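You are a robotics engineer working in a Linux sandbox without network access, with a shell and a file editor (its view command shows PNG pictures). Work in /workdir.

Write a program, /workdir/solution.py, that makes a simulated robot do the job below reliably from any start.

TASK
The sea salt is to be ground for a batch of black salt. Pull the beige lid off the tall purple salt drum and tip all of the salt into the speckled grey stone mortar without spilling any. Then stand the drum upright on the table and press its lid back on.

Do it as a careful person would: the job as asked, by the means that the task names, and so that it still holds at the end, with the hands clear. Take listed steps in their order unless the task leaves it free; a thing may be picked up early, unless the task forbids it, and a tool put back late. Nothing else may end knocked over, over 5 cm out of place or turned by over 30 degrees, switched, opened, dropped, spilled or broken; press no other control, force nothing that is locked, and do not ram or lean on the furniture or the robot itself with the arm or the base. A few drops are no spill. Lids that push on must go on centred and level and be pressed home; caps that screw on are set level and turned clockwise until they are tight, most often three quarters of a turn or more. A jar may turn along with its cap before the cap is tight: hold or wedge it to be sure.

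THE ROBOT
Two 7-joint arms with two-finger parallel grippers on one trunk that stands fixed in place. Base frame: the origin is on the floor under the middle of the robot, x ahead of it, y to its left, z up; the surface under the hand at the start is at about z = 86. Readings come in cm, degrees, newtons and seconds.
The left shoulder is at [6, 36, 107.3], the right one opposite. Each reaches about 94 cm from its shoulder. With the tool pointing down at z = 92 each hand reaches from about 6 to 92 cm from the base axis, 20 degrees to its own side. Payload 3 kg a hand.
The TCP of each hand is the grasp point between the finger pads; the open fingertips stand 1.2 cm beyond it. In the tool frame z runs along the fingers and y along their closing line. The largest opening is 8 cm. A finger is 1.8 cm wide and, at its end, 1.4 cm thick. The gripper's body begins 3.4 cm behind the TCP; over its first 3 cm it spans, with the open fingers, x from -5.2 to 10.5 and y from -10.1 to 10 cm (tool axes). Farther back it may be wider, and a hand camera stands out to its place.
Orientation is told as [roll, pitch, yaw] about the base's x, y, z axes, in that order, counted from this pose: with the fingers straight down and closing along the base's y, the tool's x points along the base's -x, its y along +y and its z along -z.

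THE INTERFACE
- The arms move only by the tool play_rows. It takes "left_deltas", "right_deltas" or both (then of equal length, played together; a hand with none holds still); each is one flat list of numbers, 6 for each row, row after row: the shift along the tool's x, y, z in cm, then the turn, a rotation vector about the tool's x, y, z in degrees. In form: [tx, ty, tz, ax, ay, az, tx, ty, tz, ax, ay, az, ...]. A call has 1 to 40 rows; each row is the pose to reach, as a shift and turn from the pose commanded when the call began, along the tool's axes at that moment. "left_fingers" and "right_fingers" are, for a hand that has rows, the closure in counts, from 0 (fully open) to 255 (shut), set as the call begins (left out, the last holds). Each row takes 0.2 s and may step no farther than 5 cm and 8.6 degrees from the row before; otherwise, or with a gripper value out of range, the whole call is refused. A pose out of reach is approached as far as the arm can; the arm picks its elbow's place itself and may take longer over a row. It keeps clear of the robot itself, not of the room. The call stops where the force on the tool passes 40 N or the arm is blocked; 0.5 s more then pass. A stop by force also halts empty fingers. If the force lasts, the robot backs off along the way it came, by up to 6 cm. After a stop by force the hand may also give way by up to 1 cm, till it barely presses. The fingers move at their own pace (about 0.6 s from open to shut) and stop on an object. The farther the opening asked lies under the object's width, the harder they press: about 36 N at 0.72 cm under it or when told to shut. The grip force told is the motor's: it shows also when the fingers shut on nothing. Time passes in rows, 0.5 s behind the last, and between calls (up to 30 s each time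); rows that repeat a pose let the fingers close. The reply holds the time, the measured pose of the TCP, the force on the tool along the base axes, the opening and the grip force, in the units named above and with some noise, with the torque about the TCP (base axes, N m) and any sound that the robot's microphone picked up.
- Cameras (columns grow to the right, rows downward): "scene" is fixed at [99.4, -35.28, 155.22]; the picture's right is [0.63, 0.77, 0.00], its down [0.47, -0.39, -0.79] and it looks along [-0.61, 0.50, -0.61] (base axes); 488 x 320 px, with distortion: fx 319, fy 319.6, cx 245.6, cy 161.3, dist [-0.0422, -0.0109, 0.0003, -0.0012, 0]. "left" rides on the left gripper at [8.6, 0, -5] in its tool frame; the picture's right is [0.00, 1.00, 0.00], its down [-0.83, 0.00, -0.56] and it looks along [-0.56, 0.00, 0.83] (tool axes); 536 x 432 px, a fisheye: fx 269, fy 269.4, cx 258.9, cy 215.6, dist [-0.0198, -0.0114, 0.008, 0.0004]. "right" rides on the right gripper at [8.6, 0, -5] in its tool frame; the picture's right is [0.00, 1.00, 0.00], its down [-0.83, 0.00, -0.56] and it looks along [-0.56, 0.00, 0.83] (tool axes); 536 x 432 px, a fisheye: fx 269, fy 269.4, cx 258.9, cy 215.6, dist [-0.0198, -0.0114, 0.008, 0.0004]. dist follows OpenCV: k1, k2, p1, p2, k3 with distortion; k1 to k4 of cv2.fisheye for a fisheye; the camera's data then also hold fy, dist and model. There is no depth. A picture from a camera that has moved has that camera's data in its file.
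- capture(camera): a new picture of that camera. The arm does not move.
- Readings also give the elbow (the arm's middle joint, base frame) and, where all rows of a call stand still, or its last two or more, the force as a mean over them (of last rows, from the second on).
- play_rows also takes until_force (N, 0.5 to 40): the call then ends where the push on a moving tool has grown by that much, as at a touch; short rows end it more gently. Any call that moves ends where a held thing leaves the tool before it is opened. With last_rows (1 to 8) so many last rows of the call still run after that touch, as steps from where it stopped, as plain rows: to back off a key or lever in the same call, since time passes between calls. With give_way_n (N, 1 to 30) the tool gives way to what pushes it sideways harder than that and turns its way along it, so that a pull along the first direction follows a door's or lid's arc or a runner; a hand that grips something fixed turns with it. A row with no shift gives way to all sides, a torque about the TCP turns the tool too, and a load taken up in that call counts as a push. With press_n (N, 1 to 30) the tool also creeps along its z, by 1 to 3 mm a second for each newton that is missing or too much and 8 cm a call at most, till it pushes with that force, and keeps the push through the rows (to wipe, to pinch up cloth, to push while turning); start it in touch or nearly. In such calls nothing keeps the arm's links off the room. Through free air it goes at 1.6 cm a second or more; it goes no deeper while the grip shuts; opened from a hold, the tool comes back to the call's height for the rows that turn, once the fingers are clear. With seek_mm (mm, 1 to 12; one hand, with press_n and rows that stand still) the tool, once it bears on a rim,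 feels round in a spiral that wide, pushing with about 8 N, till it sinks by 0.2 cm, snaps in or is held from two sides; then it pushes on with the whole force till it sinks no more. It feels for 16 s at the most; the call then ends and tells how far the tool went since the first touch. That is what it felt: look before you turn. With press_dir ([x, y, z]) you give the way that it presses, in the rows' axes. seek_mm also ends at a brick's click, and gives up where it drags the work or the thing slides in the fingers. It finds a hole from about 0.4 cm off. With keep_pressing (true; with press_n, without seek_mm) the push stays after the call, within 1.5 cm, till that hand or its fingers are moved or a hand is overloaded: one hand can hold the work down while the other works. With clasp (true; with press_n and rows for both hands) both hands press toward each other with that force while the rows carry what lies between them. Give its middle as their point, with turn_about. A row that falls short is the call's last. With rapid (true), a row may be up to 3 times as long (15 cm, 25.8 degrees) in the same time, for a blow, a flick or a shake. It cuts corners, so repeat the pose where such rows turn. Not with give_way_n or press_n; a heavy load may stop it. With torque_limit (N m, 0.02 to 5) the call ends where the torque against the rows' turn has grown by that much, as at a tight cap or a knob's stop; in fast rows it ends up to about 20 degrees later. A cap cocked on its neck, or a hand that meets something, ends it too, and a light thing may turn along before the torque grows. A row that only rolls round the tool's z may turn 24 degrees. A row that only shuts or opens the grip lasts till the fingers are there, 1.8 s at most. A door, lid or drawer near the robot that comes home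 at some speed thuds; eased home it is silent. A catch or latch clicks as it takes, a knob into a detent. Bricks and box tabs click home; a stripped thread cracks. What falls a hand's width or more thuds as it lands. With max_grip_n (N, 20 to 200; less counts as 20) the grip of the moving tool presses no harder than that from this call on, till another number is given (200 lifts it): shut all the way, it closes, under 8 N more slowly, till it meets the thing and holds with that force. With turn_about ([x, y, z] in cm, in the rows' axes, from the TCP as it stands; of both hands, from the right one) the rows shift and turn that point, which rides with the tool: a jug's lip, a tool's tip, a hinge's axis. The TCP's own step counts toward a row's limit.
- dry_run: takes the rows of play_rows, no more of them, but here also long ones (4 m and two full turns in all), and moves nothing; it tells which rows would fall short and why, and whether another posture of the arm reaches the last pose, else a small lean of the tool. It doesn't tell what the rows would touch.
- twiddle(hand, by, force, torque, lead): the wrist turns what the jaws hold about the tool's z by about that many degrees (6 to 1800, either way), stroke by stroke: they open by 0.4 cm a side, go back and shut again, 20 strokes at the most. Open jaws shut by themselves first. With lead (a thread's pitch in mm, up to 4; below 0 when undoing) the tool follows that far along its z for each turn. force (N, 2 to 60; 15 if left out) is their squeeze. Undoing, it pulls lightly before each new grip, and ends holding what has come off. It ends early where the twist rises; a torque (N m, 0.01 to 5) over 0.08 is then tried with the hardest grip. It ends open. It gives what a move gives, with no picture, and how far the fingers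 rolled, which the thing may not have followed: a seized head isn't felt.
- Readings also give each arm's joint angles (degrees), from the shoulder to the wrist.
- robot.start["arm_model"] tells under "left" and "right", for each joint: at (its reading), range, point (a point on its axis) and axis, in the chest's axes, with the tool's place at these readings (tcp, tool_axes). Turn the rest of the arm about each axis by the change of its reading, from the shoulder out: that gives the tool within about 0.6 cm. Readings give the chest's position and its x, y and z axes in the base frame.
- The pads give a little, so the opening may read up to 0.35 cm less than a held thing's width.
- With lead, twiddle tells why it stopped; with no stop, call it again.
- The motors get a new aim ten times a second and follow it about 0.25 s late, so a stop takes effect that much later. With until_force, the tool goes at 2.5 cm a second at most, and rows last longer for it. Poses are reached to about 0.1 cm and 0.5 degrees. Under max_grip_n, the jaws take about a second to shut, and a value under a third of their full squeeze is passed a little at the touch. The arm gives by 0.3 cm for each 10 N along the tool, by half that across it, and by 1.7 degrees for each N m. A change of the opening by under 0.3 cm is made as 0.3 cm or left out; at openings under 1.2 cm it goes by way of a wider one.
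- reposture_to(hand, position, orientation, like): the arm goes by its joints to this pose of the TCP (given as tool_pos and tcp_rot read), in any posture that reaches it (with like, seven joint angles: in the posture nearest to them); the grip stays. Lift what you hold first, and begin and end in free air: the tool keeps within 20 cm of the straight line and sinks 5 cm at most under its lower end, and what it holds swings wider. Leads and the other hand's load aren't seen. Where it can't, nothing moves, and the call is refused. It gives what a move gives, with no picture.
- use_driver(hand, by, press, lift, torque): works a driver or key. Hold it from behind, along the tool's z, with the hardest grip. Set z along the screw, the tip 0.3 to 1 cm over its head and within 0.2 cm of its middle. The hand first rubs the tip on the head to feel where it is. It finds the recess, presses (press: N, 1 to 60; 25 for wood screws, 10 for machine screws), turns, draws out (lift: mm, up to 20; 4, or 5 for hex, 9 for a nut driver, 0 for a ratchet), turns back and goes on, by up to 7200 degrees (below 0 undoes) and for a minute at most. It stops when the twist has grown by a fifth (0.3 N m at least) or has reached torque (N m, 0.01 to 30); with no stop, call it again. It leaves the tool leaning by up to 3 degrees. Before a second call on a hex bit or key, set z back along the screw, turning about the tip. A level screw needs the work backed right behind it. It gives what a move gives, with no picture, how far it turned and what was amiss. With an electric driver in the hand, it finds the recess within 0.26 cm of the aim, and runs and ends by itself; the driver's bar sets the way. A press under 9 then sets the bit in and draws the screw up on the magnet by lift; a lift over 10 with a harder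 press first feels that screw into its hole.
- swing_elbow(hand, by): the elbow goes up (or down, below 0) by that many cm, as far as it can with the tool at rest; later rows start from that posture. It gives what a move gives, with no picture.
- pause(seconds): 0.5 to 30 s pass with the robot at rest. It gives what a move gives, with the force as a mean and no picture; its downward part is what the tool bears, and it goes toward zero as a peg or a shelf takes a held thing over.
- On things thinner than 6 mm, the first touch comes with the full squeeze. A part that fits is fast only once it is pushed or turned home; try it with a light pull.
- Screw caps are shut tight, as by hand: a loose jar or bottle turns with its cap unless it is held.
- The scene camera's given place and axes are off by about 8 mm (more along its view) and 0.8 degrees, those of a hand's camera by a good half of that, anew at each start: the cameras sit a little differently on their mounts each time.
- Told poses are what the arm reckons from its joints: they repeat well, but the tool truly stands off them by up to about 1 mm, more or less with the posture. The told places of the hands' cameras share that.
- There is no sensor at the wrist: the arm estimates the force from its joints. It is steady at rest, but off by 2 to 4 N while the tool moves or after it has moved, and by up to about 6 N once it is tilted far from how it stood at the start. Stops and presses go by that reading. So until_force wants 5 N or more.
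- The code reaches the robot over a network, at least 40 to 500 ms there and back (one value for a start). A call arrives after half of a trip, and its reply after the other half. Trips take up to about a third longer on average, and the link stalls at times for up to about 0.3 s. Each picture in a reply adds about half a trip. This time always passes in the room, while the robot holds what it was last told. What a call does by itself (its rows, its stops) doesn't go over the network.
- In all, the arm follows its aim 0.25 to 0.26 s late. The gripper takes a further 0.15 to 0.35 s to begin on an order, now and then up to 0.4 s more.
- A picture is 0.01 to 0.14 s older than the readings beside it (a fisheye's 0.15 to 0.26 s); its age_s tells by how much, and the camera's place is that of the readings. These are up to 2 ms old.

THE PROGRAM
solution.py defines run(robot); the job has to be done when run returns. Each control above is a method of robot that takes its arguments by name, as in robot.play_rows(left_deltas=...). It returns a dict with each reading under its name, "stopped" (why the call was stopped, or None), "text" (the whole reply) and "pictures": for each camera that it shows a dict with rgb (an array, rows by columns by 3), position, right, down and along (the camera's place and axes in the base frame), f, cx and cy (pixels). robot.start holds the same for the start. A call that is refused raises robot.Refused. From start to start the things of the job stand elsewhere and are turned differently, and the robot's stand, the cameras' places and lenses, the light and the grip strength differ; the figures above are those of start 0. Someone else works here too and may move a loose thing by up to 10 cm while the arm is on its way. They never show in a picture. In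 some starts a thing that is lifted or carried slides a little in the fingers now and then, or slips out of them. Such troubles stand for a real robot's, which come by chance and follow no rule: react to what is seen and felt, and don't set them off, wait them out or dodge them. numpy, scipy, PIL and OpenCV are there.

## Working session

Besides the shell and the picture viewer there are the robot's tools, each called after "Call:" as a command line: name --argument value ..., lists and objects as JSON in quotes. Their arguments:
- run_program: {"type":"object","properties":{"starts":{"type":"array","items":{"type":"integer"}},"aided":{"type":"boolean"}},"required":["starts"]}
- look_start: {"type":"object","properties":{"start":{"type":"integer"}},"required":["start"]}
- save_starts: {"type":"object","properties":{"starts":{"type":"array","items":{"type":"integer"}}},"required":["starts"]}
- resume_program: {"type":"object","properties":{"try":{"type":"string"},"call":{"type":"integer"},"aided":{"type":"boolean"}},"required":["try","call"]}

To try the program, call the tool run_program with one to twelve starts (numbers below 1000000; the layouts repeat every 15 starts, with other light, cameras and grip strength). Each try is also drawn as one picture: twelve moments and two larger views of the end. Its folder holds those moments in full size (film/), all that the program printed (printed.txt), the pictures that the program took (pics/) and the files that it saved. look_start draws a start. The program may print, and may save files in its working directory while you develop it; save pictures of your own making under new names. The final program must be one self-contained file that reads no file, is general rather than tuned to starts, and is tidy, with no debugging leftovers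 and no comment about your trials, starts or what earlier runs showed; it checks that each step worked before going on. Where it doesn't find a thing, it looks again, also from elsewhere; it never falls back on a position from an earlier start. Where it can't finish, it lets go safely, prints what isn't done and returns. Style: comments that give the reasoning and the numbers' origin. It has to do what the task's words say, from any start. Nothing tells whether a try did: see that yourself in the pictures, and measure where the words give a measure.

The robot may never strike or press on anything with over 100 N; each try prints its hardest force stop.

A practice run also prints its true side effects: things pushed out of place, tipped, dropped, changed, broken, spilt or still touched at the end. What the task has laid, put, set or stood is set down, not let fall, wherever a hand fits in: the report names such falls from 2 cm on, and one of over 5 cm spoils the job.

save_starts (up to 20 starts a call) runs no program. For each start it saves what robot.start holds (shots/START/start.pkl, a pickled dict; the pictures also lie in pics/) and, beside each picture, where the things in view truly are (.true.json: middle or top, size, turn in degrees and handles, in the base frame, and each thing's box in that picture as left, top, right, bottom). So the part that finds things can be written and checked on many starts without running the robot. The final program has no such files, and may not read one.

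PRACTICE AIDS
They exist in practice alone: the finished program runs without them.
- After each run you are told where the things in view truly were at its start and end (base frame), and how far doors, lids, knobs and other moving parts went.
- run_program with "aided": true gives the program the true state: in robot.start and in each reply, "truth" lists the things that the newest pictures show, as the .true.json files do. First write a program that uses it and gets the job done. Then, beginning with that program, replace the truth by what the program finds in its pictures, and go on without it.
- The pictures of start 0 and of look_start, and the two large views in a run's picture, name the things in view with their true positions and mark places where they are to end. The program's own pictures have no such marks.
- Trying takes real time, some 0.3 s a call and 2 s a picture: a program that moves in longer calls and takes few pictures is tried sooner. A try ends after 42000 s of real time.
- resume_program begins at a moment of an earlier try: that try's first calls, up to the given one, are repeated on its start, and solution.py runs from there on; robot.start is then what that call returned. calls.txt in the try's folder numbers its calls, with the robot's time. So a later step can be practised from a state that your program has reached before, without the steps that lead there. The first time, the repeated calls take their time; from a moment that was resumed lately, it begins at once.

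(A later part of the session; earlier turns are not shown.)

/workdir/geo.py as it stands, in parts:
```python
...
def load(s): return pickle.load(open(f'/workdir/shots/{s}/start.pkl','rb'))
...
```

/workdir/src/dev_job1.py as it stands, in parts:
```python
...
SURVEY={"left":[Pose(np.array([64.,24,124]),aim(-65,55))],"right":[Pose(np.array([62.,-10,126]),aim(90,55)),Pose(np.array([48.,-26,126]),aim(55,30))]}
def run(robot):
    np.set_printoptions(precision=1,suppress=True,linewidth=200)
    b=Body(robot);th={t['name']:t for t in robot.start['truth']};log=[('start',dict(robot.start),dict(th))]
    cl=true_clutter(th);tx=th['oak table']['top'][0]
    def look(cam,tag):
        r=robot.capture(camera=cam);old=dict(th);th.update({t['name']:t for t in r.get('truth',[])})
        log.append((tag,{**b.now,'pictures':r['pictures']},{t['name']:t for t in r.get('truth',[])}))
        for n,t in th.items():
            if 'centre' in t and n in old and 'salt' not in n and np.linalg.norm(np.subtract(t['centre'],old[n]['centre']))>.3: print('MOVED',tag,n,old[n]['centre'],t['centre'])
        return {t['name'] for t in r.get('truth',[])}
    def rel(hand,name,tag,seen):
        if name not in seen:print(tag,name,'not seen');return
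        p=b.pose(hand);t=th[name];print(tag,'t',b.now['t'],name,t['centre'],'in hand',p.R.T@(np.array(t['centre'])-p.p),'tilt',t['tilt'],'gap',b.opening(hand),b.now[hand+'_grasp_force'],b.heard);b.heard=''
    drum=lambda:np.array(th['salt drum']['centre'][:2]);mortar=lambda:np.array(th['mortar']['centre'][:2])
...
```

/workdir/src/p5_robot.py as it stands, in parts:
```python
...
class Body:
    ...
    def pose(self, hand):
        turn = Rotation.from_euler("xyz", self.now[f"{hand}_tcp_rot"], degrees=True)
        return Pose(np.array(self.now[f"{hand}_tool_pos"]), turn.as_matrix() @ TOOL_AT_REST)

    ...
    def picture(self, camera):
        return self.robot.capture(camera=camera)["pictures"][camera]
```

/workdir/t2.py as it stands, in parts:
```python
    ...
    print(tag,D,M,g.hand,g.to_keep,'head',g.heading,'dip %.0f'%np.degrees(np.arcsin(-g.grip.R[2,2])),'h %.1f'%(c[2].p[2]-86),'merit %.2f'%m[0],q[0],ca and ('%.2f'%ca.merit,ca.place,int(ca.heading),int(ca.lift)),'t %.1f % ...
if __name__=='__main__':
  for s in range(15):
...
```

Call:
run_program --starts '[0,4]' --aided true

```text
start 0: the program ran to its end; ended at 139 s after 93 calls; force stops 0; side effects: none; picture: runs/006_start0/film.png
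truly, at the start (base frame, cm): salt drum middle [60.8, 11.5, 92.8], turned -99.0 degrees; mortar middle [57.4, 27.7, 90.5], turned -119.0 degrees; oak table top [71.2, -13.6, 86.0], turned -89.0 degrees; cauldron handle middle [75.5, -23.8, 99.3], turned to -0.0 degrees (shut 0.0, open 207.0); salt drum lid middle [60.8, 11.5, 99.6], turned -99.0 degrees; cauldron lid middle [79.6, -27.5, 104.0], turned -78.0 degrees; iron cauldron middle [79.6, -27.5, 94.3], turned -132.0 degrees
truly, at the end (base frame, cm): salt drum middle [46.0, 4.0, 92.8], turned -109.0 degrees; mortar middle [57.4, 27.7, 90.5], turned -119.0 degrees; oak table top [71.2, -13.6, 86.0], turned -89.0 degrees; salt drum lid middle [46.0, 4.0, 99.6], turned -109.0 degrees; cauldron handle middle [75.5, -23.8, 99.3], turned to -0.0 degrees (shut 0.0, open 207.0); cauldron lid middle [79.6, -27.5, 104.0], turned -78.0 degrees; iron cauldron middle [79.6, -27.5, 94.3], turned -132.0 degrees; tablespoon middle [80.3, -16.3, 86.9], turned -158.0 degrees
truly, parts that move: cauldron handle turns from 0 (shut) to 207 (open) degrees: -0 at the start, -0 to -0 on the way, -0 at the end; grinder head turns from 0 (shut) to 360 (open) degrees: 0 at the start, 0 to 0 on the way, 0 at the end
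grasp left -180.0 False [33.4  7.1 -9.9 98.5  1.3 74.6 23.2]
  got [ 33.8   7.3 -10.4  98.1   1.5  74.9  23. ]
gripped t 29.1 salt drum [60.8, 11.5, 92.8] in hand [0. 0. 5.] tilt 0 gap 6.38 36.2 
carry Carry(merit=np.float64(0.99), which=np.int64(0), place=array([46.,  4.]), heading=np.float64(-204.98110416322234), lift=np.float64(2.0))
carried t 32.1 salt drum [46.0, 4.0, 94.7] in hand [-0.  0.  5.] tilt 0 gap 6.38 36.3 
  down [0.  0.  0.1]
stood t 35.5 salt drum [46.0, 4.0, 92.8] in hand [ 0. -0.  5.] tilt 0 gap 6.38 35.6 
grasp left -80.0 True [  8.7 -12.    7.6 153.2 111.8  75.1  36.2]
  got [  9.5 -11.7   6.7 153.  111.6  75.3  36.1]
gripped t 53.0 salt drum [46.0, 4.0, 92.8] in hand [-1.2 -0.   0.5] tilt 0 gap 6.38 35.7 
carry Carry(merit=np.float64(0.9887714949253501), which=np.int64(0), place=array([46.,  4.]), heading=np.float64(-65.0), lift=np.float64(2.0))
carried t 54.9 salt drum [46.0, 4.0, 94.8] in hand [-1.2  0.   0.4] tilt 0 gap 6.38 35.1 
  down [ 0. -0. -0.]
stood t 58.2 salt drum [46.0, 3.9, 92.8] in hand [-1.2  0.   0.5] tilt 0 gap 6.38 35.4 
lid gripped t 68.3 salt drum lid [46.0, 4.0, 99.6] in hand [0.  0.  0.3] tilt 0 gap 6.95 36.2 
lid off t 71.4 salt drum lid [46.1, 4.0, 102.6] in hand [0.  0.1 0.3] tilt 0 gap 6.95 36.4 heard: pop
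lid off t 71.4 salt drum [46.0, 4.0, 92.8] in hand [-1.2 -0.   0.4] tilt 0 gap 6.38 35.4 
lid away t 76.3 salt drum lid [52.8, -10.6, 114.6] in hand [-0.   0.   0.2] tilt 0 gap 6.95 35.9 
pour 0.6083393753192877 -110.0 -45.0
pour look t 84.8 salt drum [71.4, 34.3, 102.7] in hand [-1.2 -0.   0.5] tilt 60 gap 6.38 35.3 
poured t 103.3 salt drum [60.8, 29.4, 103.7] in hand [-1.1  0.   0.5] tilt 140 gap 6.35 34.4 
back t 114.4 salt drum [45.9, 4.0, 104.3] in hand [-1.1 -0.   0.5] tilt 0 gap 6.35 33.7 
  down [-0.  0. -0.]
stood t 118.4 salt drum [46.0, 4.0, 92.8] in hand [-1.2 -0.   0.5] tilt 0 gap 6.35 34.3 
lid over t 122.5 salt drum lid [45.9, 3.9, 101.1] in hand [-0.  -0.   0.2] tilt 0 gap 6.95 35.6 
press [-4.6  1.6 16.9] [-0. -0. -0.] heard: snap
end {'name': 'salt drum', 'centre': [46.0, 4.0, 92.8], 'size': [6.6, 6.6, 13.6], 'yaw': -109.0, 'tilt': 0, 'foot_top_z': [86.0, 99.6]} {'name': 'salt drum lid', 'centre': [46.0, 4.0, 99.6], 'size': [7.1, 6.9, 0.7], 'yaw': -109.0, 'tilt': 0, 'foot_top_z': [99.2, 99.9]}

start 4: the program ran to its end; ended at 130 s after 79 calls; force stops 0; side effects: none; picture: runs/006_start4/film.png
truly, at the start (base frame, cm): salt drum middle [95.1, 9.8, 92.8], turned 117.0 degrees; mortar middle [81.3, 34.8, 90.5], turned 42.0 degrees; oak table top [81.2, -8.6, 86.0], turned -89.0 degrees; cauldron handle middle [85.5, -18.8, 99.3], turned to -0.0 degrees (shut 0.0, open 207.0); cauldron lid middle [89.6, -22.5, 104.0], turned -78.0 degrees
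truly, at the end (base frame, cm): salt drum middle [64.5, 17.9, 92.8], turned 89.0 degrees; mortar middle [81.3, 34.8, 90.5], turned 42.0 degrees; oak table top [81.2, -8.6, 86.0], turned -89.0 degrees; salt drum lid middle [65.6, 17.1, 99.8], turned 89.0 degrees; cauldron handle middle [85.5, -18.8, 99.3], turned to -0.0 degrees (shut 0.0, open 207.0); cauldron lid middle [89.6, -22.5, 104.0], turned -78.0 degrees; tablespoon middle [90.3, -11.3, 86.9], turned -158.0 degrees; iron cauldron middle [89.6, -22.5, 94.3], turned -132.0 degrees; grinder head middle [106.5, 20.4, 97.6], turned to 0.0 degrees (shut 0.0, open 360.0); charcoal tub lid middle [104.2, -16.9, 94.3], turned -112.0 degrees
truly, parts that move: cauldron handle turns from 0 (shut) to 207 (open) degrees: -0 at the start, -0 to -0 on the way, -0 at the end; grinder head turns from 0 (shut) to 360 (open) degrees: 0 at the start, 0 to 0 on the way, 0 at the end
grasp left -35.0 True [ 16.8  49.1  -3.7  62.  135.1  29.8  43.8]
  got [ 16.2  49.   -2.8  62.2 134.9  30.   43.3]
gripped t 30.3 salt drum [95.1, 9.8, 92.8] in hand [-2.6 -0.   0.5] tilt 0 gap 6.24 44.6 
carry Carry(merit=np.float64(0.913405462676371), which=np.int64(0), place=array([64., 19.]), heading=np.float64(-65.0), lift=np.float64(11.5))
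carried t 36.1 salt drum [63.9, 19.0, 104.2] in hand [-2.6  0.   0.4] tilt 0 gap 6.24 44.0 
  down [ 0.  -0.   0.1]
stood t 40.1 salt drum [64.0, 19.0, 92.8] in hand [-2.6 -0.   0.4] tilt 0 gap 6.24 45.2 
lid gripped t 53.7 salt drum lid [64.0, 19.0, 99.6] in hand [0.  0.  0.3] tilt 0 gap 6.88 44.7 
lid off t 57.1 salt drum lid [64.0, 19.0, 102.5] in hand [-0.   0.   0.3] tilt 0 gap 6.88 45.1 heard: pop
lid off t 57.1 salt drum [64.0, 19.0, 92.8] in hand [-2.6 -0.   0.4] tilt 0 gap 6.24 44.8 
lid away t 62.4 salt drum lid [70.7, 4.5, 114.5] in hand [-0.  -0.   0.4] tilt 0 gap 6.88 45.3 
pour 1.0 -70.0 -15.0
pour look t 70.6 salt drum [80.0, 50.3, 102.8] in hand [-2.5 -0.1  0.4] tilt 60 gap 6.24 43.9 
poured t 90.4 salt drum [81.0, 38.9, 103.5] in hand [-2.5  0.1  0.8] tilt 133 gap 6.24 42.5 
back t 101.3 salt drum [64.1, 18.7, 104.2] in hand [-2.5 -0.   0.8] tilt 7 gap 6.24 42.3 
  down [0.1 0.  0.3]
stood t 105.1 salt drum [64.2, 18.7, 93.1] in hand [-2.5  0.   0.8] tilt 7 gap 6.24 43.1 
lid over t 109.4 salt drum lid [64.0, 19.0, 101.0] in hand [-0.  -0.   0.4] tilt 0 gap 6.88 44.8 
press [-4.1 -3.6 30.8] [ 0.1 -0.1  0.6] 
end {'name': 'salt drum', 'centre': [64.5, 17.9, 92.8], 'size': [6.6, 6.6, 13.6], 'yaw': 89.0, 'tilt': 0, 'foot_top_z': [86.0, 99.6]} {'name': 'salt drum lid', 'centre': [65.6, 17.1, 99.8], 'size': [7.1, 6.9, 0.7], 'yaw': 89.0, 'tilt': 8, 'foot_top_z': [98.8, 100.8]}
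```

```bash
cd /workdir; cat > lg.py <<'E'
import pickle,sys,cv2,numpy as np
def logm(run,tags,cols=4,w=480,out='v.png'):
    ims=[]
    for tag,r,th in pickle.load(open(f'/workdir/runs/{run}/log.pkl','rb')):
        if tag in tags:
            for c,p in r['pictures'].items():
                im=p['rgb'][...,::-1].copy();h=int(w*432/536);o=np.zeros((h,w,3),np.uint8);k=min(w/im.shape[1],h/im.shape[0]);im=cv2.resize(im,None,fx=k,fy=k,interpolation=cv2.INTER_AREA)[:h,:w]
                o[:im.shape[0],:im.shape[1]]=im;cv2.putText(o,f'{tag} {c}',(2,14),0,.5,(0,0,255),1);ims.append(o)
    while len(ims)%cols:ims.append(ims[0]*0)
    cv2.imwrite(out,np.vstack([np.hstack(ims[i:i+cols]) for i in range(0,len(ims),cols)]))
if __name__=='__main__': logm(sys.argv[1],sys.argv[4:],int(sys.argv[2]),int(sys.argv[3]))
E
python3 lg.py 006_start4 5 380 survey hover near pour_look pour85 poured after_pour stood2 empty lid_back
cd src; python3 - <<'E'
s=open('dev_job1.py').read()
s=s.replace("def run(robot):\n","""def run(robot):
    import builtins;f=open('detail.txt','w');last={}
    def print(*a):
        builtins.print(*a,file=f,flush=True)
        if str(a[0]).startswith(('MOVED','TROUBLE','press')):builtins.print(*a)
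""")
s=s.replace("p=b.pose(hand);t=th[name];","p=b.pose(hand);t=th[name];v=p.R.T@(np.array(t['centre'])-p.p)\n        if 'gripped' not in tag and np.linalg.norm(v-last[name])>.22:builtins.print('SLID',tag,name,v-last[name],t['tilt'])\n        last[name]=v;")
open('dev_job1.py','w').write(s)
E
cat p1_head.py p2_arm.py p3_plan.py p5_robot.py dev_job1.py > ../solution.py
```

```text
(no output)
```

View /workdir/v.png

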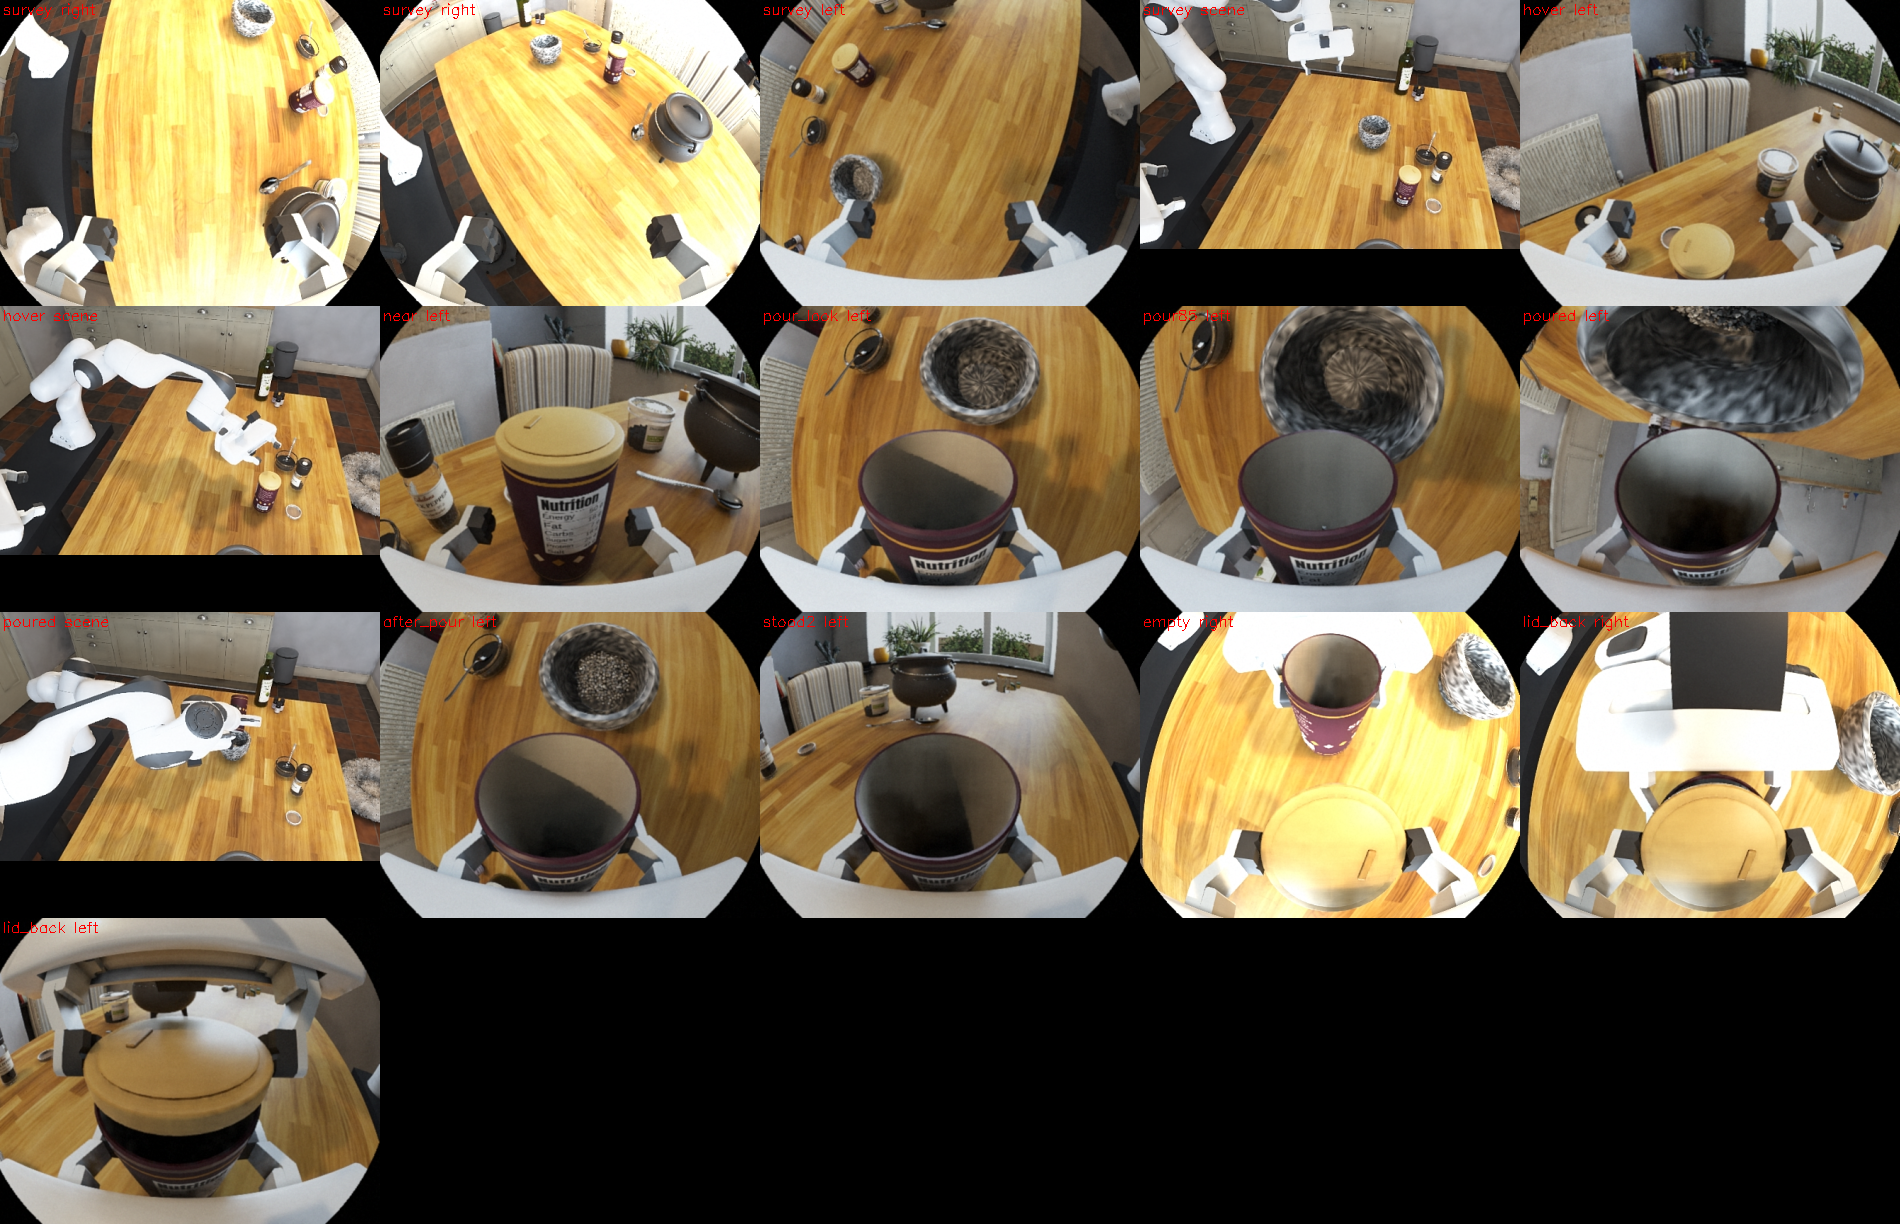

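Call:
run_program --starts '[1,2,3,5,6,7,8,10,11,12,13,14]' --aided true

```text
start 1: the program ran to its end; ended at 118 s after 80 calls; force stops 0; side effects: none; picture: runs/007_start1/film.png
truly, at the start (base frame, cm): salt drum middle [69.3, 22.1, 92.8], turned 171.0 degrees; mortar middle [60.3, -0.4, 90.5], turned 174.0 degrees; oak table top [71.2, -8.6, 86.0], turned -89.0 degrees; salt drum lid middle [69.3, 22.1, 99.6], turned 171.0 degrees; cauldron handle middle [75.5, -18.8, 99.3], turned to -0.0 degrees (shut 0.0, open 207.0); cauldron lid middle [79.6, -22.5, 104.0], turned -78.0 degrees
truly, at the end (base frame, cm): salt drum middle [63.9, 16.0, 92.8], turned 170.0 degrees; mortar middle [60.3, -0.4, 90.5], turned 174.0 degrees; oak table top [71.2, -8.6, 86.0], turned -89.0 degrees; salt drum lid middle [63.9, 16.0, 99.6], turned 171.0 degrees; cauldron handle middle [75.5, -18.8, 99.3], turned to -0.0 degrees (shut 0.0, open 207.0); cauldron lid middle [79.6, -22.5, 104.0], turned -78.0 degrees; tablespoon middle [80.3, -11.2, 86.9], turned -158.0 degrees; iron cauldron middle [79.6, -22.5, 94.3], turned -132.0 degrees; grinder head middle [96.5, 20.4, 97.6], turned to 0.0 degrees (shut 0.0, open 360.0); charcoal tub lid middle [94.2, -16.9, 94.3], turned -112.0 degrees; glass ramekin middle [92.7, 30.2, 87.9], turned -90.0 degrees; pepper grinder middle [96.5, 20.4, 91.0], turned -102.0 degrees; grinder cap middle [95.3, 9.0, 86.5], turned -90.0 degrees; teaspoon middle [93.9, 33.8, 89.7], turned -106.0 degrees; charcoal tub middle [94.2, -16.9, 90.2], turned -112.0 degrees
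truly, parts that move: cauldron handle turns from 0 (shut) to 207 (open) degrees: -0 at the start, -0 to -0 on the way, -0 at the end; grinder head turns from 0 (shut) to 360 (open) degrees: 0 at the start, 0 to 0 on the way, 0 at the end
press [-4.9 -0.5 18. ] [-0.1  0.  -0. ] heard: snap

start 2: the program ran to its end; ended at 108 s after 78 calls; force stops 0; side effects: none; picture: runs/007_start2/film.png
truly, at the start (base frame, cm): salt drum middle [59.6, -4.2, 92.8], turned 75.0 degrees; mortar middle [71.7, 19.6, 90.5], turned 140.0 degrees; oak table top [71.2, -8.6, 86.0], turned -89.0 degrees; cauldron lid middle [79.6, -22.5, 104.0], turned -78.0 degrees; cauldron handle middle [75.5, -18.8, 99.3], turned to -0.0 degrees (shut 0.0, open 207.0); salt drum lid middle [59.6, -4.2, 99.6], turned 75.0 degrees; iron cauldron middle [79.6, -22.5, 94.3], turned -132.0 degrees; tablespoon middle [80.3, -11.3, 86.9], turned -158.0 degrees
truly, at the end (base frame, cm): salt drum middle [58.1, -1.9, 92.8], turned 76.0 degrees; mortar middle [71.7, 19.6, 90.5], turned 140.0 degrees; oak table top [71.2, -8.6, 86.0], turned -89.0 degrees; salt drum lid middle [58.1, -1.9, 99.6], turned 76.0 degrees; cauldron handle middle [75.5, -18.8, 99.3], turned to -0.0 degrees (shut 0.0, open 207.0); cauldron lid middle [79.6, -22.5, 104.0], turned -78.0 degrees; iron cauldron middle [79.6, -22.5, 94.3], turned -132.0 degrees; tablespoon middle [80.3, -11.3, 86.9], turned -158.0 degrees; charcoal tub lid middle [94.2, -16.9, 94.3], turned -112.0 degrees; charcoal tub middle [94.2, -16.9, 90.2], turned -112.0 degrees
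truly, parts that move: cauldron handle turns from 0 (shut) to 207 (open) degrees: -0 at the start, -0 to -0 on the way, -0 at the end; grinder head turns from 0 (shut) to 360 (open) degrees: 0 at the start, 0 to 0 on the way, 0 at the end
press [-5.6 -1.4 18.5] [ 0.1 -0.  -0. ] heard: snap

start 3: the program ran to its end; ended at 113 s after 81 calls; force stops 0; side effects: none; picture: runs/007_start3/film.png
truly, at the start (base frame, cm): salt drum middle [71.8, 0.1, 92.8], turned 82.0 degrees; mortar middle [44.0, 6.3, 90.5], turned 0.0 degrees; oak table top [71.2, -8.6, 86.0], turned -89.0 degrees; cauldron lid middle [79.6, -22.5, 104.0], turned -78.0 degrees; cauldron handle middle [75.5, -18.8, 99.3], turned to -0.0 degrees (shut 0.0, open 207.0); iron cauldron middle [79.6, -22.5, 94.3], turned -132.0 degrees; salt drum lid middle [71.8, 0.1, 99.6], turned 82.0 degrees
truly, at the end (base frame, cm): salt drum middle [64.0, 12.8, 92.8], turned 86.0 degrees; mortar middle [44.0, 6.3, 90.5], turned 0.0 degrees; oak table top [71.2, -8.6, 86.0], turned -89.0 degrees; salt drum lid middle [64.0, 12.8, 99.7], turned 88.0 degrees; cauldron handle middle [75.5, -18.8, 99.3], turned to -0.0 degrees (shut 0.0, open 207.0); cauldron lid middle [79.6, -22.5, 104.0], turned -78.0 degrees; iron cauldron middle [79.6, -22.5, 94.3], turned -132.0 degrees; tablespoon middle [80.3, -11.3, 86.9], turned -158.0 degrees; charcoal tub lid middle [94.2, -16.9, 94.3], turned -112.0 degrees; grinder head middle [96.5, 20.4, 97.6], turned to 0.0 degrees (shut 0.0, open 360.0); charcoal tub middle [94.2, -16.9, 90.2], turned -112.0 degrees; pepper grinder middle [96.5, 20.4, 91.0], turned -102.0 degrees; glass ramekin middle [92.7, 30.2, 87.9], turned -90.0 degrees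; grinder cap middle [95.3, 9.0, 86.5], turned -90.0 degrees; teaspoon middle [93.9, 33.8, 89.7], turned -106.0 degrees
truly, parts that move: cauldron handle turns from 0 (shut) to 207 (open) degrees: -0 at the start, -0 to -0 on the way, -0 at the end; grinder head turns from 0 (shut) to 360 (open) degrees: 0 at the start, 0 to 0 on the way, 0 at the end
SLID back salt drum [0.  0.1 0.2] 0
SLID lid over salt drum lid [-0.3  0.   0.4] 0
press [-5.5 -1.5 33.2] [ 0.  -0.   0.6]

start 5: the program ran to its end; ended at 115 s after 79 calls; force stops 0; side effects: none; picture: runs/007_start5/film.png
truly, at the start (base frame, cm): salt drum middle [85.7, 4.4, 92.8], turned -87.0 degrees; mortar middle [60.3, 24.8, 90.5], turned -140.0 degrees; oak table top [76.2, -3.6, 86.0], turned -89.0 degrees; cauldron handle middle [80.5, -13.8, 99.3], turned to -0.0 degrees (shut 0.0, open 207.0); cauldron lid middle [84.6, -17.5, 104.0], turned -78.0 degrees
truly, at the end (base frame, cm): salt drum middle [52.7, 34.2, 92.8], turned -68.0 degrees; mortar middle [60.3, 24.8, 90.5], turned -140.0 degrees; oak table top [76.2, -3.6, 86.0], turned -89.0 degrees; salt drum lid middle [52.7, 34.2, 99.6], turned -71.0 degrees; cauldron handle middle [80.5, -13.8, 99.3], turned to -0.0 degrees (shut 0.0, open 207.0)
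truly, parts that move: cauldron handle turns from 0 (shut) to 207 (open) degrees: -0 at the start, -0 to -0 on the way, -0 at the end; grinder head turns from 0 (shut) to 360 (open) degrees: 0 at the start, 0 to 0 on the way, 0 at the end
press [-2.1 -4.4 21.7] [ 0.1 -0.1 -0. ] heard: snap

start 6: the program ran to its end; ended at 136 s after 102 calls; force stops 0; side effects: none; picture: runs/007_start6/film.png
truly, at the start (base frame, cm): salt drum middle [69.2, -3.6, 92.8], turned 112.0 degrees; mortar middle [69.5, 18.7, 90.5], turned -121.0 degrees; oak table top [76.2, -8.6, 86.0], turned -89.0 degrees; salt drum lid middle [69.2, -3.6, 99.6], turned 112.0 degrees; cauldron handle middle [80.5, -18.8, 99.3], turned to -0.0 degrees (shut 0.0, open 207.0); cauldron lid middle [84.6, -22.5, 104.0], turned -78.0 degrees; iron cauldron middle [84.6, -22.5, 94.3], turned -132.0 degrees
truly, at the end (base frame, cm): salt drum middle [58.0, -5.0, 92.8], turned 93.0 degrees; mortar middle [69.5, 18.7, 90.5], turned -121.0 degrees; oak table top [76.2, -8.6, 86.0], turned -89.0 degrees; salt drum lid middle [58.0, -5.0, 99.6], turned 93.0 degrees; cauldron handle middle [80.5, -18.8, 99.3], turned to -0.0 degrees (shut 0.0, open 207.0); cauldron lid middle [84.6, -22.5, 104.0], turned -78.0 degrees; iron cauldron middle [84.6, -22.5, 94.3], turned -132.0 degrees; tablespoon middle [85.3, -11.3, 86.9], turned -158.0 degrees; charcoal tub lid middle [99.2, -16.9, 94.3], turned -112.0 degrees; charcoal tub middle [99.2, -16.9, 90.2], turned -112.0 degrees
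truly, parts that move: cauldron handle turns from 0 (shut) to 207 (open) degrees: -0 at the start, -0 to -0 on the way, -0 at the end; grinder head turns from 0 (shut) to 360 (open) degrees: 0 at the start, 0 to 0 on the way, 0 at the end
press [-1.2 -0.3 20.5] [ 0. -0. -0.] heard: snap

start 7: the program crashed; ended at 32 s after 23 calls; force stops 0; side effects: salt drum is still touched; picture: runs/007_start7/film.png
truly, at the start (base frame, cm): salt drum middle [86.5, 9.7, 92.8], turned 159.0 degrees; mortar middle [69.0, 9.8, 90.5], turned 179.0 degrees; oak table top [76.2, -8.6, 86.0], turned -89.0 degrees; cauldron handle middle [80.5, -18.8, 99.3], turned to -0.0 degrees (shut 0.0, open 207.0); cauldron lid middle [84.6, -22.5, 104.0], turned -78.0 degrees; salt drum lid middle [86.5, 9.7, 99.6], turned 159.0 degrees; iron cauldron middle [84.6, -22.5, 94.3], turned -132.0 degrees
truly, at the end (base frame, cm): salt drum middle [86.5, 9.7, 92.8], turned 159.0 degrees; mortar middle [69.0, 9.8, 90.5], turned 179.0 degrees; oak table top [76.2, -8.6, 86.0], turned -89.0 degrees; salt drum lid middle [86.5, 9.7, 99.6], turned 159.0 degrees; grinder cap middle [100.3, 9.0, 86.5], turned -90.0 degrees; grinder head middle [101.5, 20.4, 97.6], turned to 0.0 degrees (shut 0.0, open 360.0); pepper grinder middle [101.5, 20.4, 91.0], turned -102.0 degrees; glass ramekin middle [97.7, 30.2, 87.9], turned -90.0 degrees; tablespoon middle [85.3, -11.3, 86.9], turned -158.0 degrees; teaspoon middle [98.9, 33.8, 89.7], turned -106.0 degrees; cauldron handle middle [80.5, -18.8, 99.3], turned to -0.0 degrees (shut 0.0, open 207.0); charcoal tub lid middle [99.2, -16.9, 94.3], turned -112.0 degrees; charcoal tub middle [99.2, -16.9, 90.2], turned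 -112.0 degrees; iron cauldron middle [84.6, -22.5, 94.3], turned -132.0 degrees; cauldron lid middle [84.6, -22.5, 104.0], turned -78.0 degrees
truly, parts that move: cauldron handle turns from 0 (shut) to 207 (open) degrees: -0 at the start, -0 to -0 on the way, -0 at the end; grinder head turns from 0 (shut) to 360 (open) degrees: 0 at the start, 0 to 0 on the way, 0 at the end
Traceback (most recent call last):
  File "solution.py", line 653, in run
    goal=holding(g.grip,on_table(ca.place),about_z(ca.heading));cc=carry_corners(c[2],goal,ca.lift);print('carry',ca)
                                 ^^^^^^^^
AttributeError: 'NoneType' object has no attribute 'place'

start 8: the program ran to its end; ended at 52 s after 46 calls; force stops 0; side effects: salt drum is still touched; picture: runs/007_start8/film.png
truly, at the start (base frame, cm): salt drum middle [72.9, 6.7, 92.8], turned 61.0 degrees; mortar middle [56.4, 22.9, 90.5], turned -94.0 degrees; oak table top [81.2, -3.6, 86.0], turned -89.0 degrees; cauldron lid middle [89.6, -17.5, 104.0], turned -78.0 degrees; cauldron handle middle [85.5, -13.8, 99.3], turned to -0.0 degrees (shut 0.0, open 207.0); iron cauldron middle [89.6, -17.5, 94.3], turned -132.0 degrees; salt drum lid middle [72.9, 6.7, 99.6], turned 61.0 degrees
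truly, at the end (base frame, cm): salt drum middle [52.1, 33.9, 92.8], turned 92.0 degrees; mortar middle [56.4, 22.9, 90.5], turned -94.0 degrees; oak table top [81.2, -3.6, 86.0], turned -89.0 degrees; salt drum lid middle [59.1, 18.8, 95.3], turned 88.0 degrees
truly, parts that move: cauldron handle turns from 0 (shut) to 207 (open) degrees: -0 at the start, -0 to -0 on the way, -0 at the end; grinder head turns from 0 (shut) to 360 (open) degrees: 0 at the start, 0 to 0 on the way, 0 at the end
SLID lid off salt drum lid [-0.3 -0.   0.5] 2
TROUBLE the right hand's move ended early: stopped in row 5 (right hand): the held thing left the tool; the commanded pose is now the measured one t 51.5 [51.76, 34.4, 94.02] [58.84, 19.33, 114.89] heard: thud

start 10: the program ran to its end; ended at 107 s after 78 calls; force stops 0; side effects: none; picture: runs/007_start10/film.png
truly, at the start (base frame, cm): salt drum middle [62.9, -10.5, 92.8], turned 31.0 degrees; mortar middle [71.7, 17.7, 90.5], turned -41.0 degrees; oak table top [76.2, -8.6, 86.0], turned -89.0 degrees; salt drum lid middle [62.9, -10.5, 99.6], turned 31.0 degrees; cauldron handle middle [80.5, -18.8, 99.3], turned to -0.0 degrees (shut 0.0, open 207.0); cauldron lid middle [84.6, -22.5, 104.0], turned -78.0 degrees
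truly, at the end (base frame, cm): salt drum middle [57.3, -5.3, 92.8], turned 42.0 degrees; mortar middle [71.7, 17.7, 90.5], turned -41.0 degrees; oak table top [76.2, -8.6, 86.0], turned -89.0 degrees; salt drum lid middle [57.3, -5.3, 99.6], turned 36.0 degrees; cauldron handle middle [80.5, -18.8, 99.3], turned to -0.0 degrees (shut 0.0, open 207.0); cauldron lid middle [84.6, -22.5, 104.0], turned -78.0 degrees; iron cauldron middle [84.6, -22.5, 94.3], turned -132.0 degrees; tablespoon middle [85.3, -11.2, 86.9], turned -158.0 degrees; charcoal tub lid middle [99.2, -16.9, 94.3], turned -112.0 degrees; charcoal tub middle [99.2, -16.9, 90.2], turned -112.0 degrees
truly, parts that move: cauldron handle turns from 0 (shut) to 207 (open) degrees: -0 at the start, -0 to -0 on the way, -0 at the end; grinder head turns from 0 (shut) to 360 (open) degrees: 0 at the start, 0 to 0 on the way, 0 at the end
SLID pour look salt drum [0.1 0.1 0.3] 60
SLID stood salt drum [-0.3  0.1  0.1] 0
press [-1.6 -3.2 18.6] [ 0.1 -0.2 -0. ] heard: snap

start 11: the program ran to its end; ended at 111 s after 79 calls; force stops 0; side effects: none; picture: runs/007_start11/film.png
truly, at the start (base frame, cm): salt drum middle [86.9, 17.1, 92.8], turned 12.0 degrees; mortar middle [59.2, 23.5, 90.5], turned 48.0 degrees; oak table top [71.2, -8.6, 86.0], turned -89.0 degrees; cauldron lid middle [79.6, -22.5, 104.0], turned -78.0 degrees; cauldron handle middle [75.5, -18.8, 99.3], turned to -0.0 degrees (shut 0.0, open 207.0); iron cauldron middle [79.6, -22.5, 94.3], turned -132.0 degrees; tablespoon middle [80.3, -11.3, 86.9], turned -158.0 degrees
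truly, at the end (base frame, cm): salt drum middle [52.0, 34.1, 92.8], turned -2.0 degrees; mortar middle [59.2, 23.5, 90.5], turned 48.0 degrees; oak table top [71.2, -8.6, 86.0], turned -89.0 degrees; salt drum lid middle [52.0, 34.1, 99.6], turned -3.0 degrees; grinder head middle [96.5, 20.4, 97.6], turned to 0.0 degrees (shut 0.0, open 360.0); cauldron handle middle [75.5, -18.8, 99.3], turned to -0.0 degrees (shut 0.0, open 207.0); pepper grinder middle [96.5, 20.4, 91.0], turned -102.0 degrees; glass ramekin middle [92.7, 30.2, 87.9], turned -90.0 degrees
truly, parts that move: cauldron handle turns from 0 (shut) to 207 (open) degrees: -0 at the start, -0 to -0 on the way, -0 at the end; grinder head turns from 0 (shut) to 360 (open) degrees: 0 at the start, 0 to 0 on the way, 0 at the end
press [-0.7 -0.4 17.3] [-0.   0.1 -0.1] heard: snap

start 12: the program crashed; ended at 31 s after 23 calls; force stops 0; side effects: salt drum is still touched; picture: runs/007_start12/film.png
truly, at the start (base frame, cm): salt drum middle [83.7, 2.4, 92.8], turned 72.0 degrees; mortar middle [52.2, 12.7, 90.5], turned 120.0 degrees; oak table top [71.2, -13.6, 86.0], turned -89.0 degrees; cauldron lid middle [79.6, -27.5, 104.0], turned -78.0 degrees; cauldron handle middle [75.5, -23.8, 99.3], turned to -0.0 degrees (shut 0.0, open 207.0); iron cauldron middle [79.6, -27.5, 94.3], turned -132.0 degrees; tablespoon middle [80.3, -16.3, 86.9], turned -158.0 degrees
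truly, at the end (base frame, cm): salt drum middle [83.7, 2.4, 92.8], turned 72.0 degrees; mortar middle [52.2, 12.7, 90.5], turned 120.0 degrees; oak table top [71.2, -13.6, 86.0], turned -89.0 degrees; salt drum lid middle [83.7, 2.4, 99.6], turned 72.0 degrees; grinder cap middle [95.3, 4.0, 86.5], turned -90.0 degrees; pepper grinder middle [96.5, 15.4, 91.0], turned -102.0 degrees; grinder head middle [96.5, 15.4, 97.6], turned to 0.0 degrees (shut 0.0, open 360.0); tablespoon middle [80.3, -16.3, 86.9], turned -158.0 degrees; glass ramekin middle [92.7, 25.2, 87.9], turned -90.0 degrees; teaspoon middle [93.9, 28.8, 89.7], turned -106.0 degrees; charcoal tub lid middle [94.2, -21.9, 94.3], turned -112.0 degrees; charcoal tub middle [94.2, -21.9, 90.2], turned -112.0 degrees; cauldron handle middle [75.5, -23.8, 99.3], turned to -0.0 degrees (shut 0.0, open 207.0); iron cauldron middle [79.6, -27.5, 94.3], turned -132.0 degrees; cauldron lid middle [79.6, -27.5, 104.0], turned -78.0 degrees
truly, parts that move: cauldron handle turns from 0 (shut) to 207 (open) degrees: -0 at the start, -0 to -0 on the way, -0 at the end; grinder head turns from 0 (shut) to 360 (open) degrees: 0 at the start, 0 to 0 on the way, 0 at the end
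Traceback (most recent call last):
  File "solution.py", line 653, in run
    goal=holding(g.grip,on_table(ca.place),about_z(ca.heading));cc=carry_corners(c[2],goal,ca.lift);print('carry',ca)
                                 ^^^^^^^^
AttributeError: 'NoneType' object has no attribute 'place'

start 13: the program ran to its end; ended at 126 s after 76 calls; force stops 0; side effects: none; picture: runs/007_start13/film.png
truly, at the start (base frame, cm): salt drum middle [88.4, 15.8, 92.8], turned 157.0 degrees; mortar middle [61.0, 21.0, 90.5], turned 77.0 degrees; oak table top [76.2, -8.6, 86.0], turned -89.0 degrees; cauldron handle middle [80.5, -18.8, 99.3], turned to -0.0 degrees (shut 0.0, open 207.0); cauldron lid middle [84.6, -22.5, 104.0], turned -78.0 degrees
truly, at the end (base frame, cm): salt drum middle [51.8, 31.1, 92.8], turned 147.0 degrees; mortar middle [61.0, 21.0, 90.5], turned 77.0 degrees; oak table top [76.2, -8.6, 86.0], turned -89.0 degrees; salt drum lid middle [51.8, 31.1, 99.6], turned 146.0 degrees; cauldron handle middle [80.5, -18.8, 99.3], turned to -0.0 degrees (shut 0.0, open 207.0)
truly, parts that move: cauldron handle turns from 0 (shut) to 207 (open) degrees: -0 at the start, -0 to -0 on the way, -0 at the end; grinder head turns from 0 (shut) to 360 (open) degrees: 0 at the start, 0 to 0 on the way, 0 at the end
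press [-5.4  0.7 13.1] [-0.   0.1  0.1] heard: snap

start 14: the program ran to its end; ended at 113 s after 81 calls; force stops 0; side effects: none; picture: runs/007_start14/film.png
truly, at the start (base frame, cm): salt drum middle [63.4, -1.3, 92.8], turned -29.0 degrees; mortar middle [67.1, 33.6, 90.5], turned -28.0 degrees; oak table top [76.2, -8.6, 86.0], turned -89.0 degrees; salt drum lid middle [63.4, -1.3, 99.6], turned -29.0 degrees
truly, at the end (base frame, cm): salt drum middle [62.7, -1.2, 92.8], turned -30.0 degrees; mortar middle [67.1, 33.6, 90.5], turned -28.0 degrees; oak table top [76.2, -8.6, 86.0], turned -89.0 degrees; salt drum lid middle [62.7, -1.2, 99.7], turned -30.0 degrees; cauldron handle middle [80.5, -18.8, 99.3], turned to -0.0 degrees (shut 0.0, open 207.0); cauldron lid middle [84.6, -22.5, 104.0], turned -78.0 degrees; iron cauldron middle [84.6, -22.5, 94.3], turned -132.0 degrees; tablespoon middle [85.3, -11.2, 86.9], turned -158.0 degrees; charcoal tub lid middle [99.2, -16.9, 94.3], turned -112.0 degrees; charcoal tub middle [99.2, -16.9, 90.2], turned -112.0 degrees; grinder cap middle [100.3, 9.0, 86.5], turned -90.0 degrees; grinder head middle [101.5, 20.4, 97.6], turned to 0.0 degrees (shut 0.0, open 360.0)
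truly, parts that move: cauldron handle turns from 0 (shut) to 207 (open) degrees: -0 at the start, -0 to -0 on the way, -0 at the end; grinder head turns from 0 (shut) to 360 (open) degrees: 0 at the start, 0 to 0 on the way, 0 at the end
SLID back salt drum [-0.5  0.1  0. ] 0
press [-8.9 -4.5 33.9] [0.1 0.  0.2]
```

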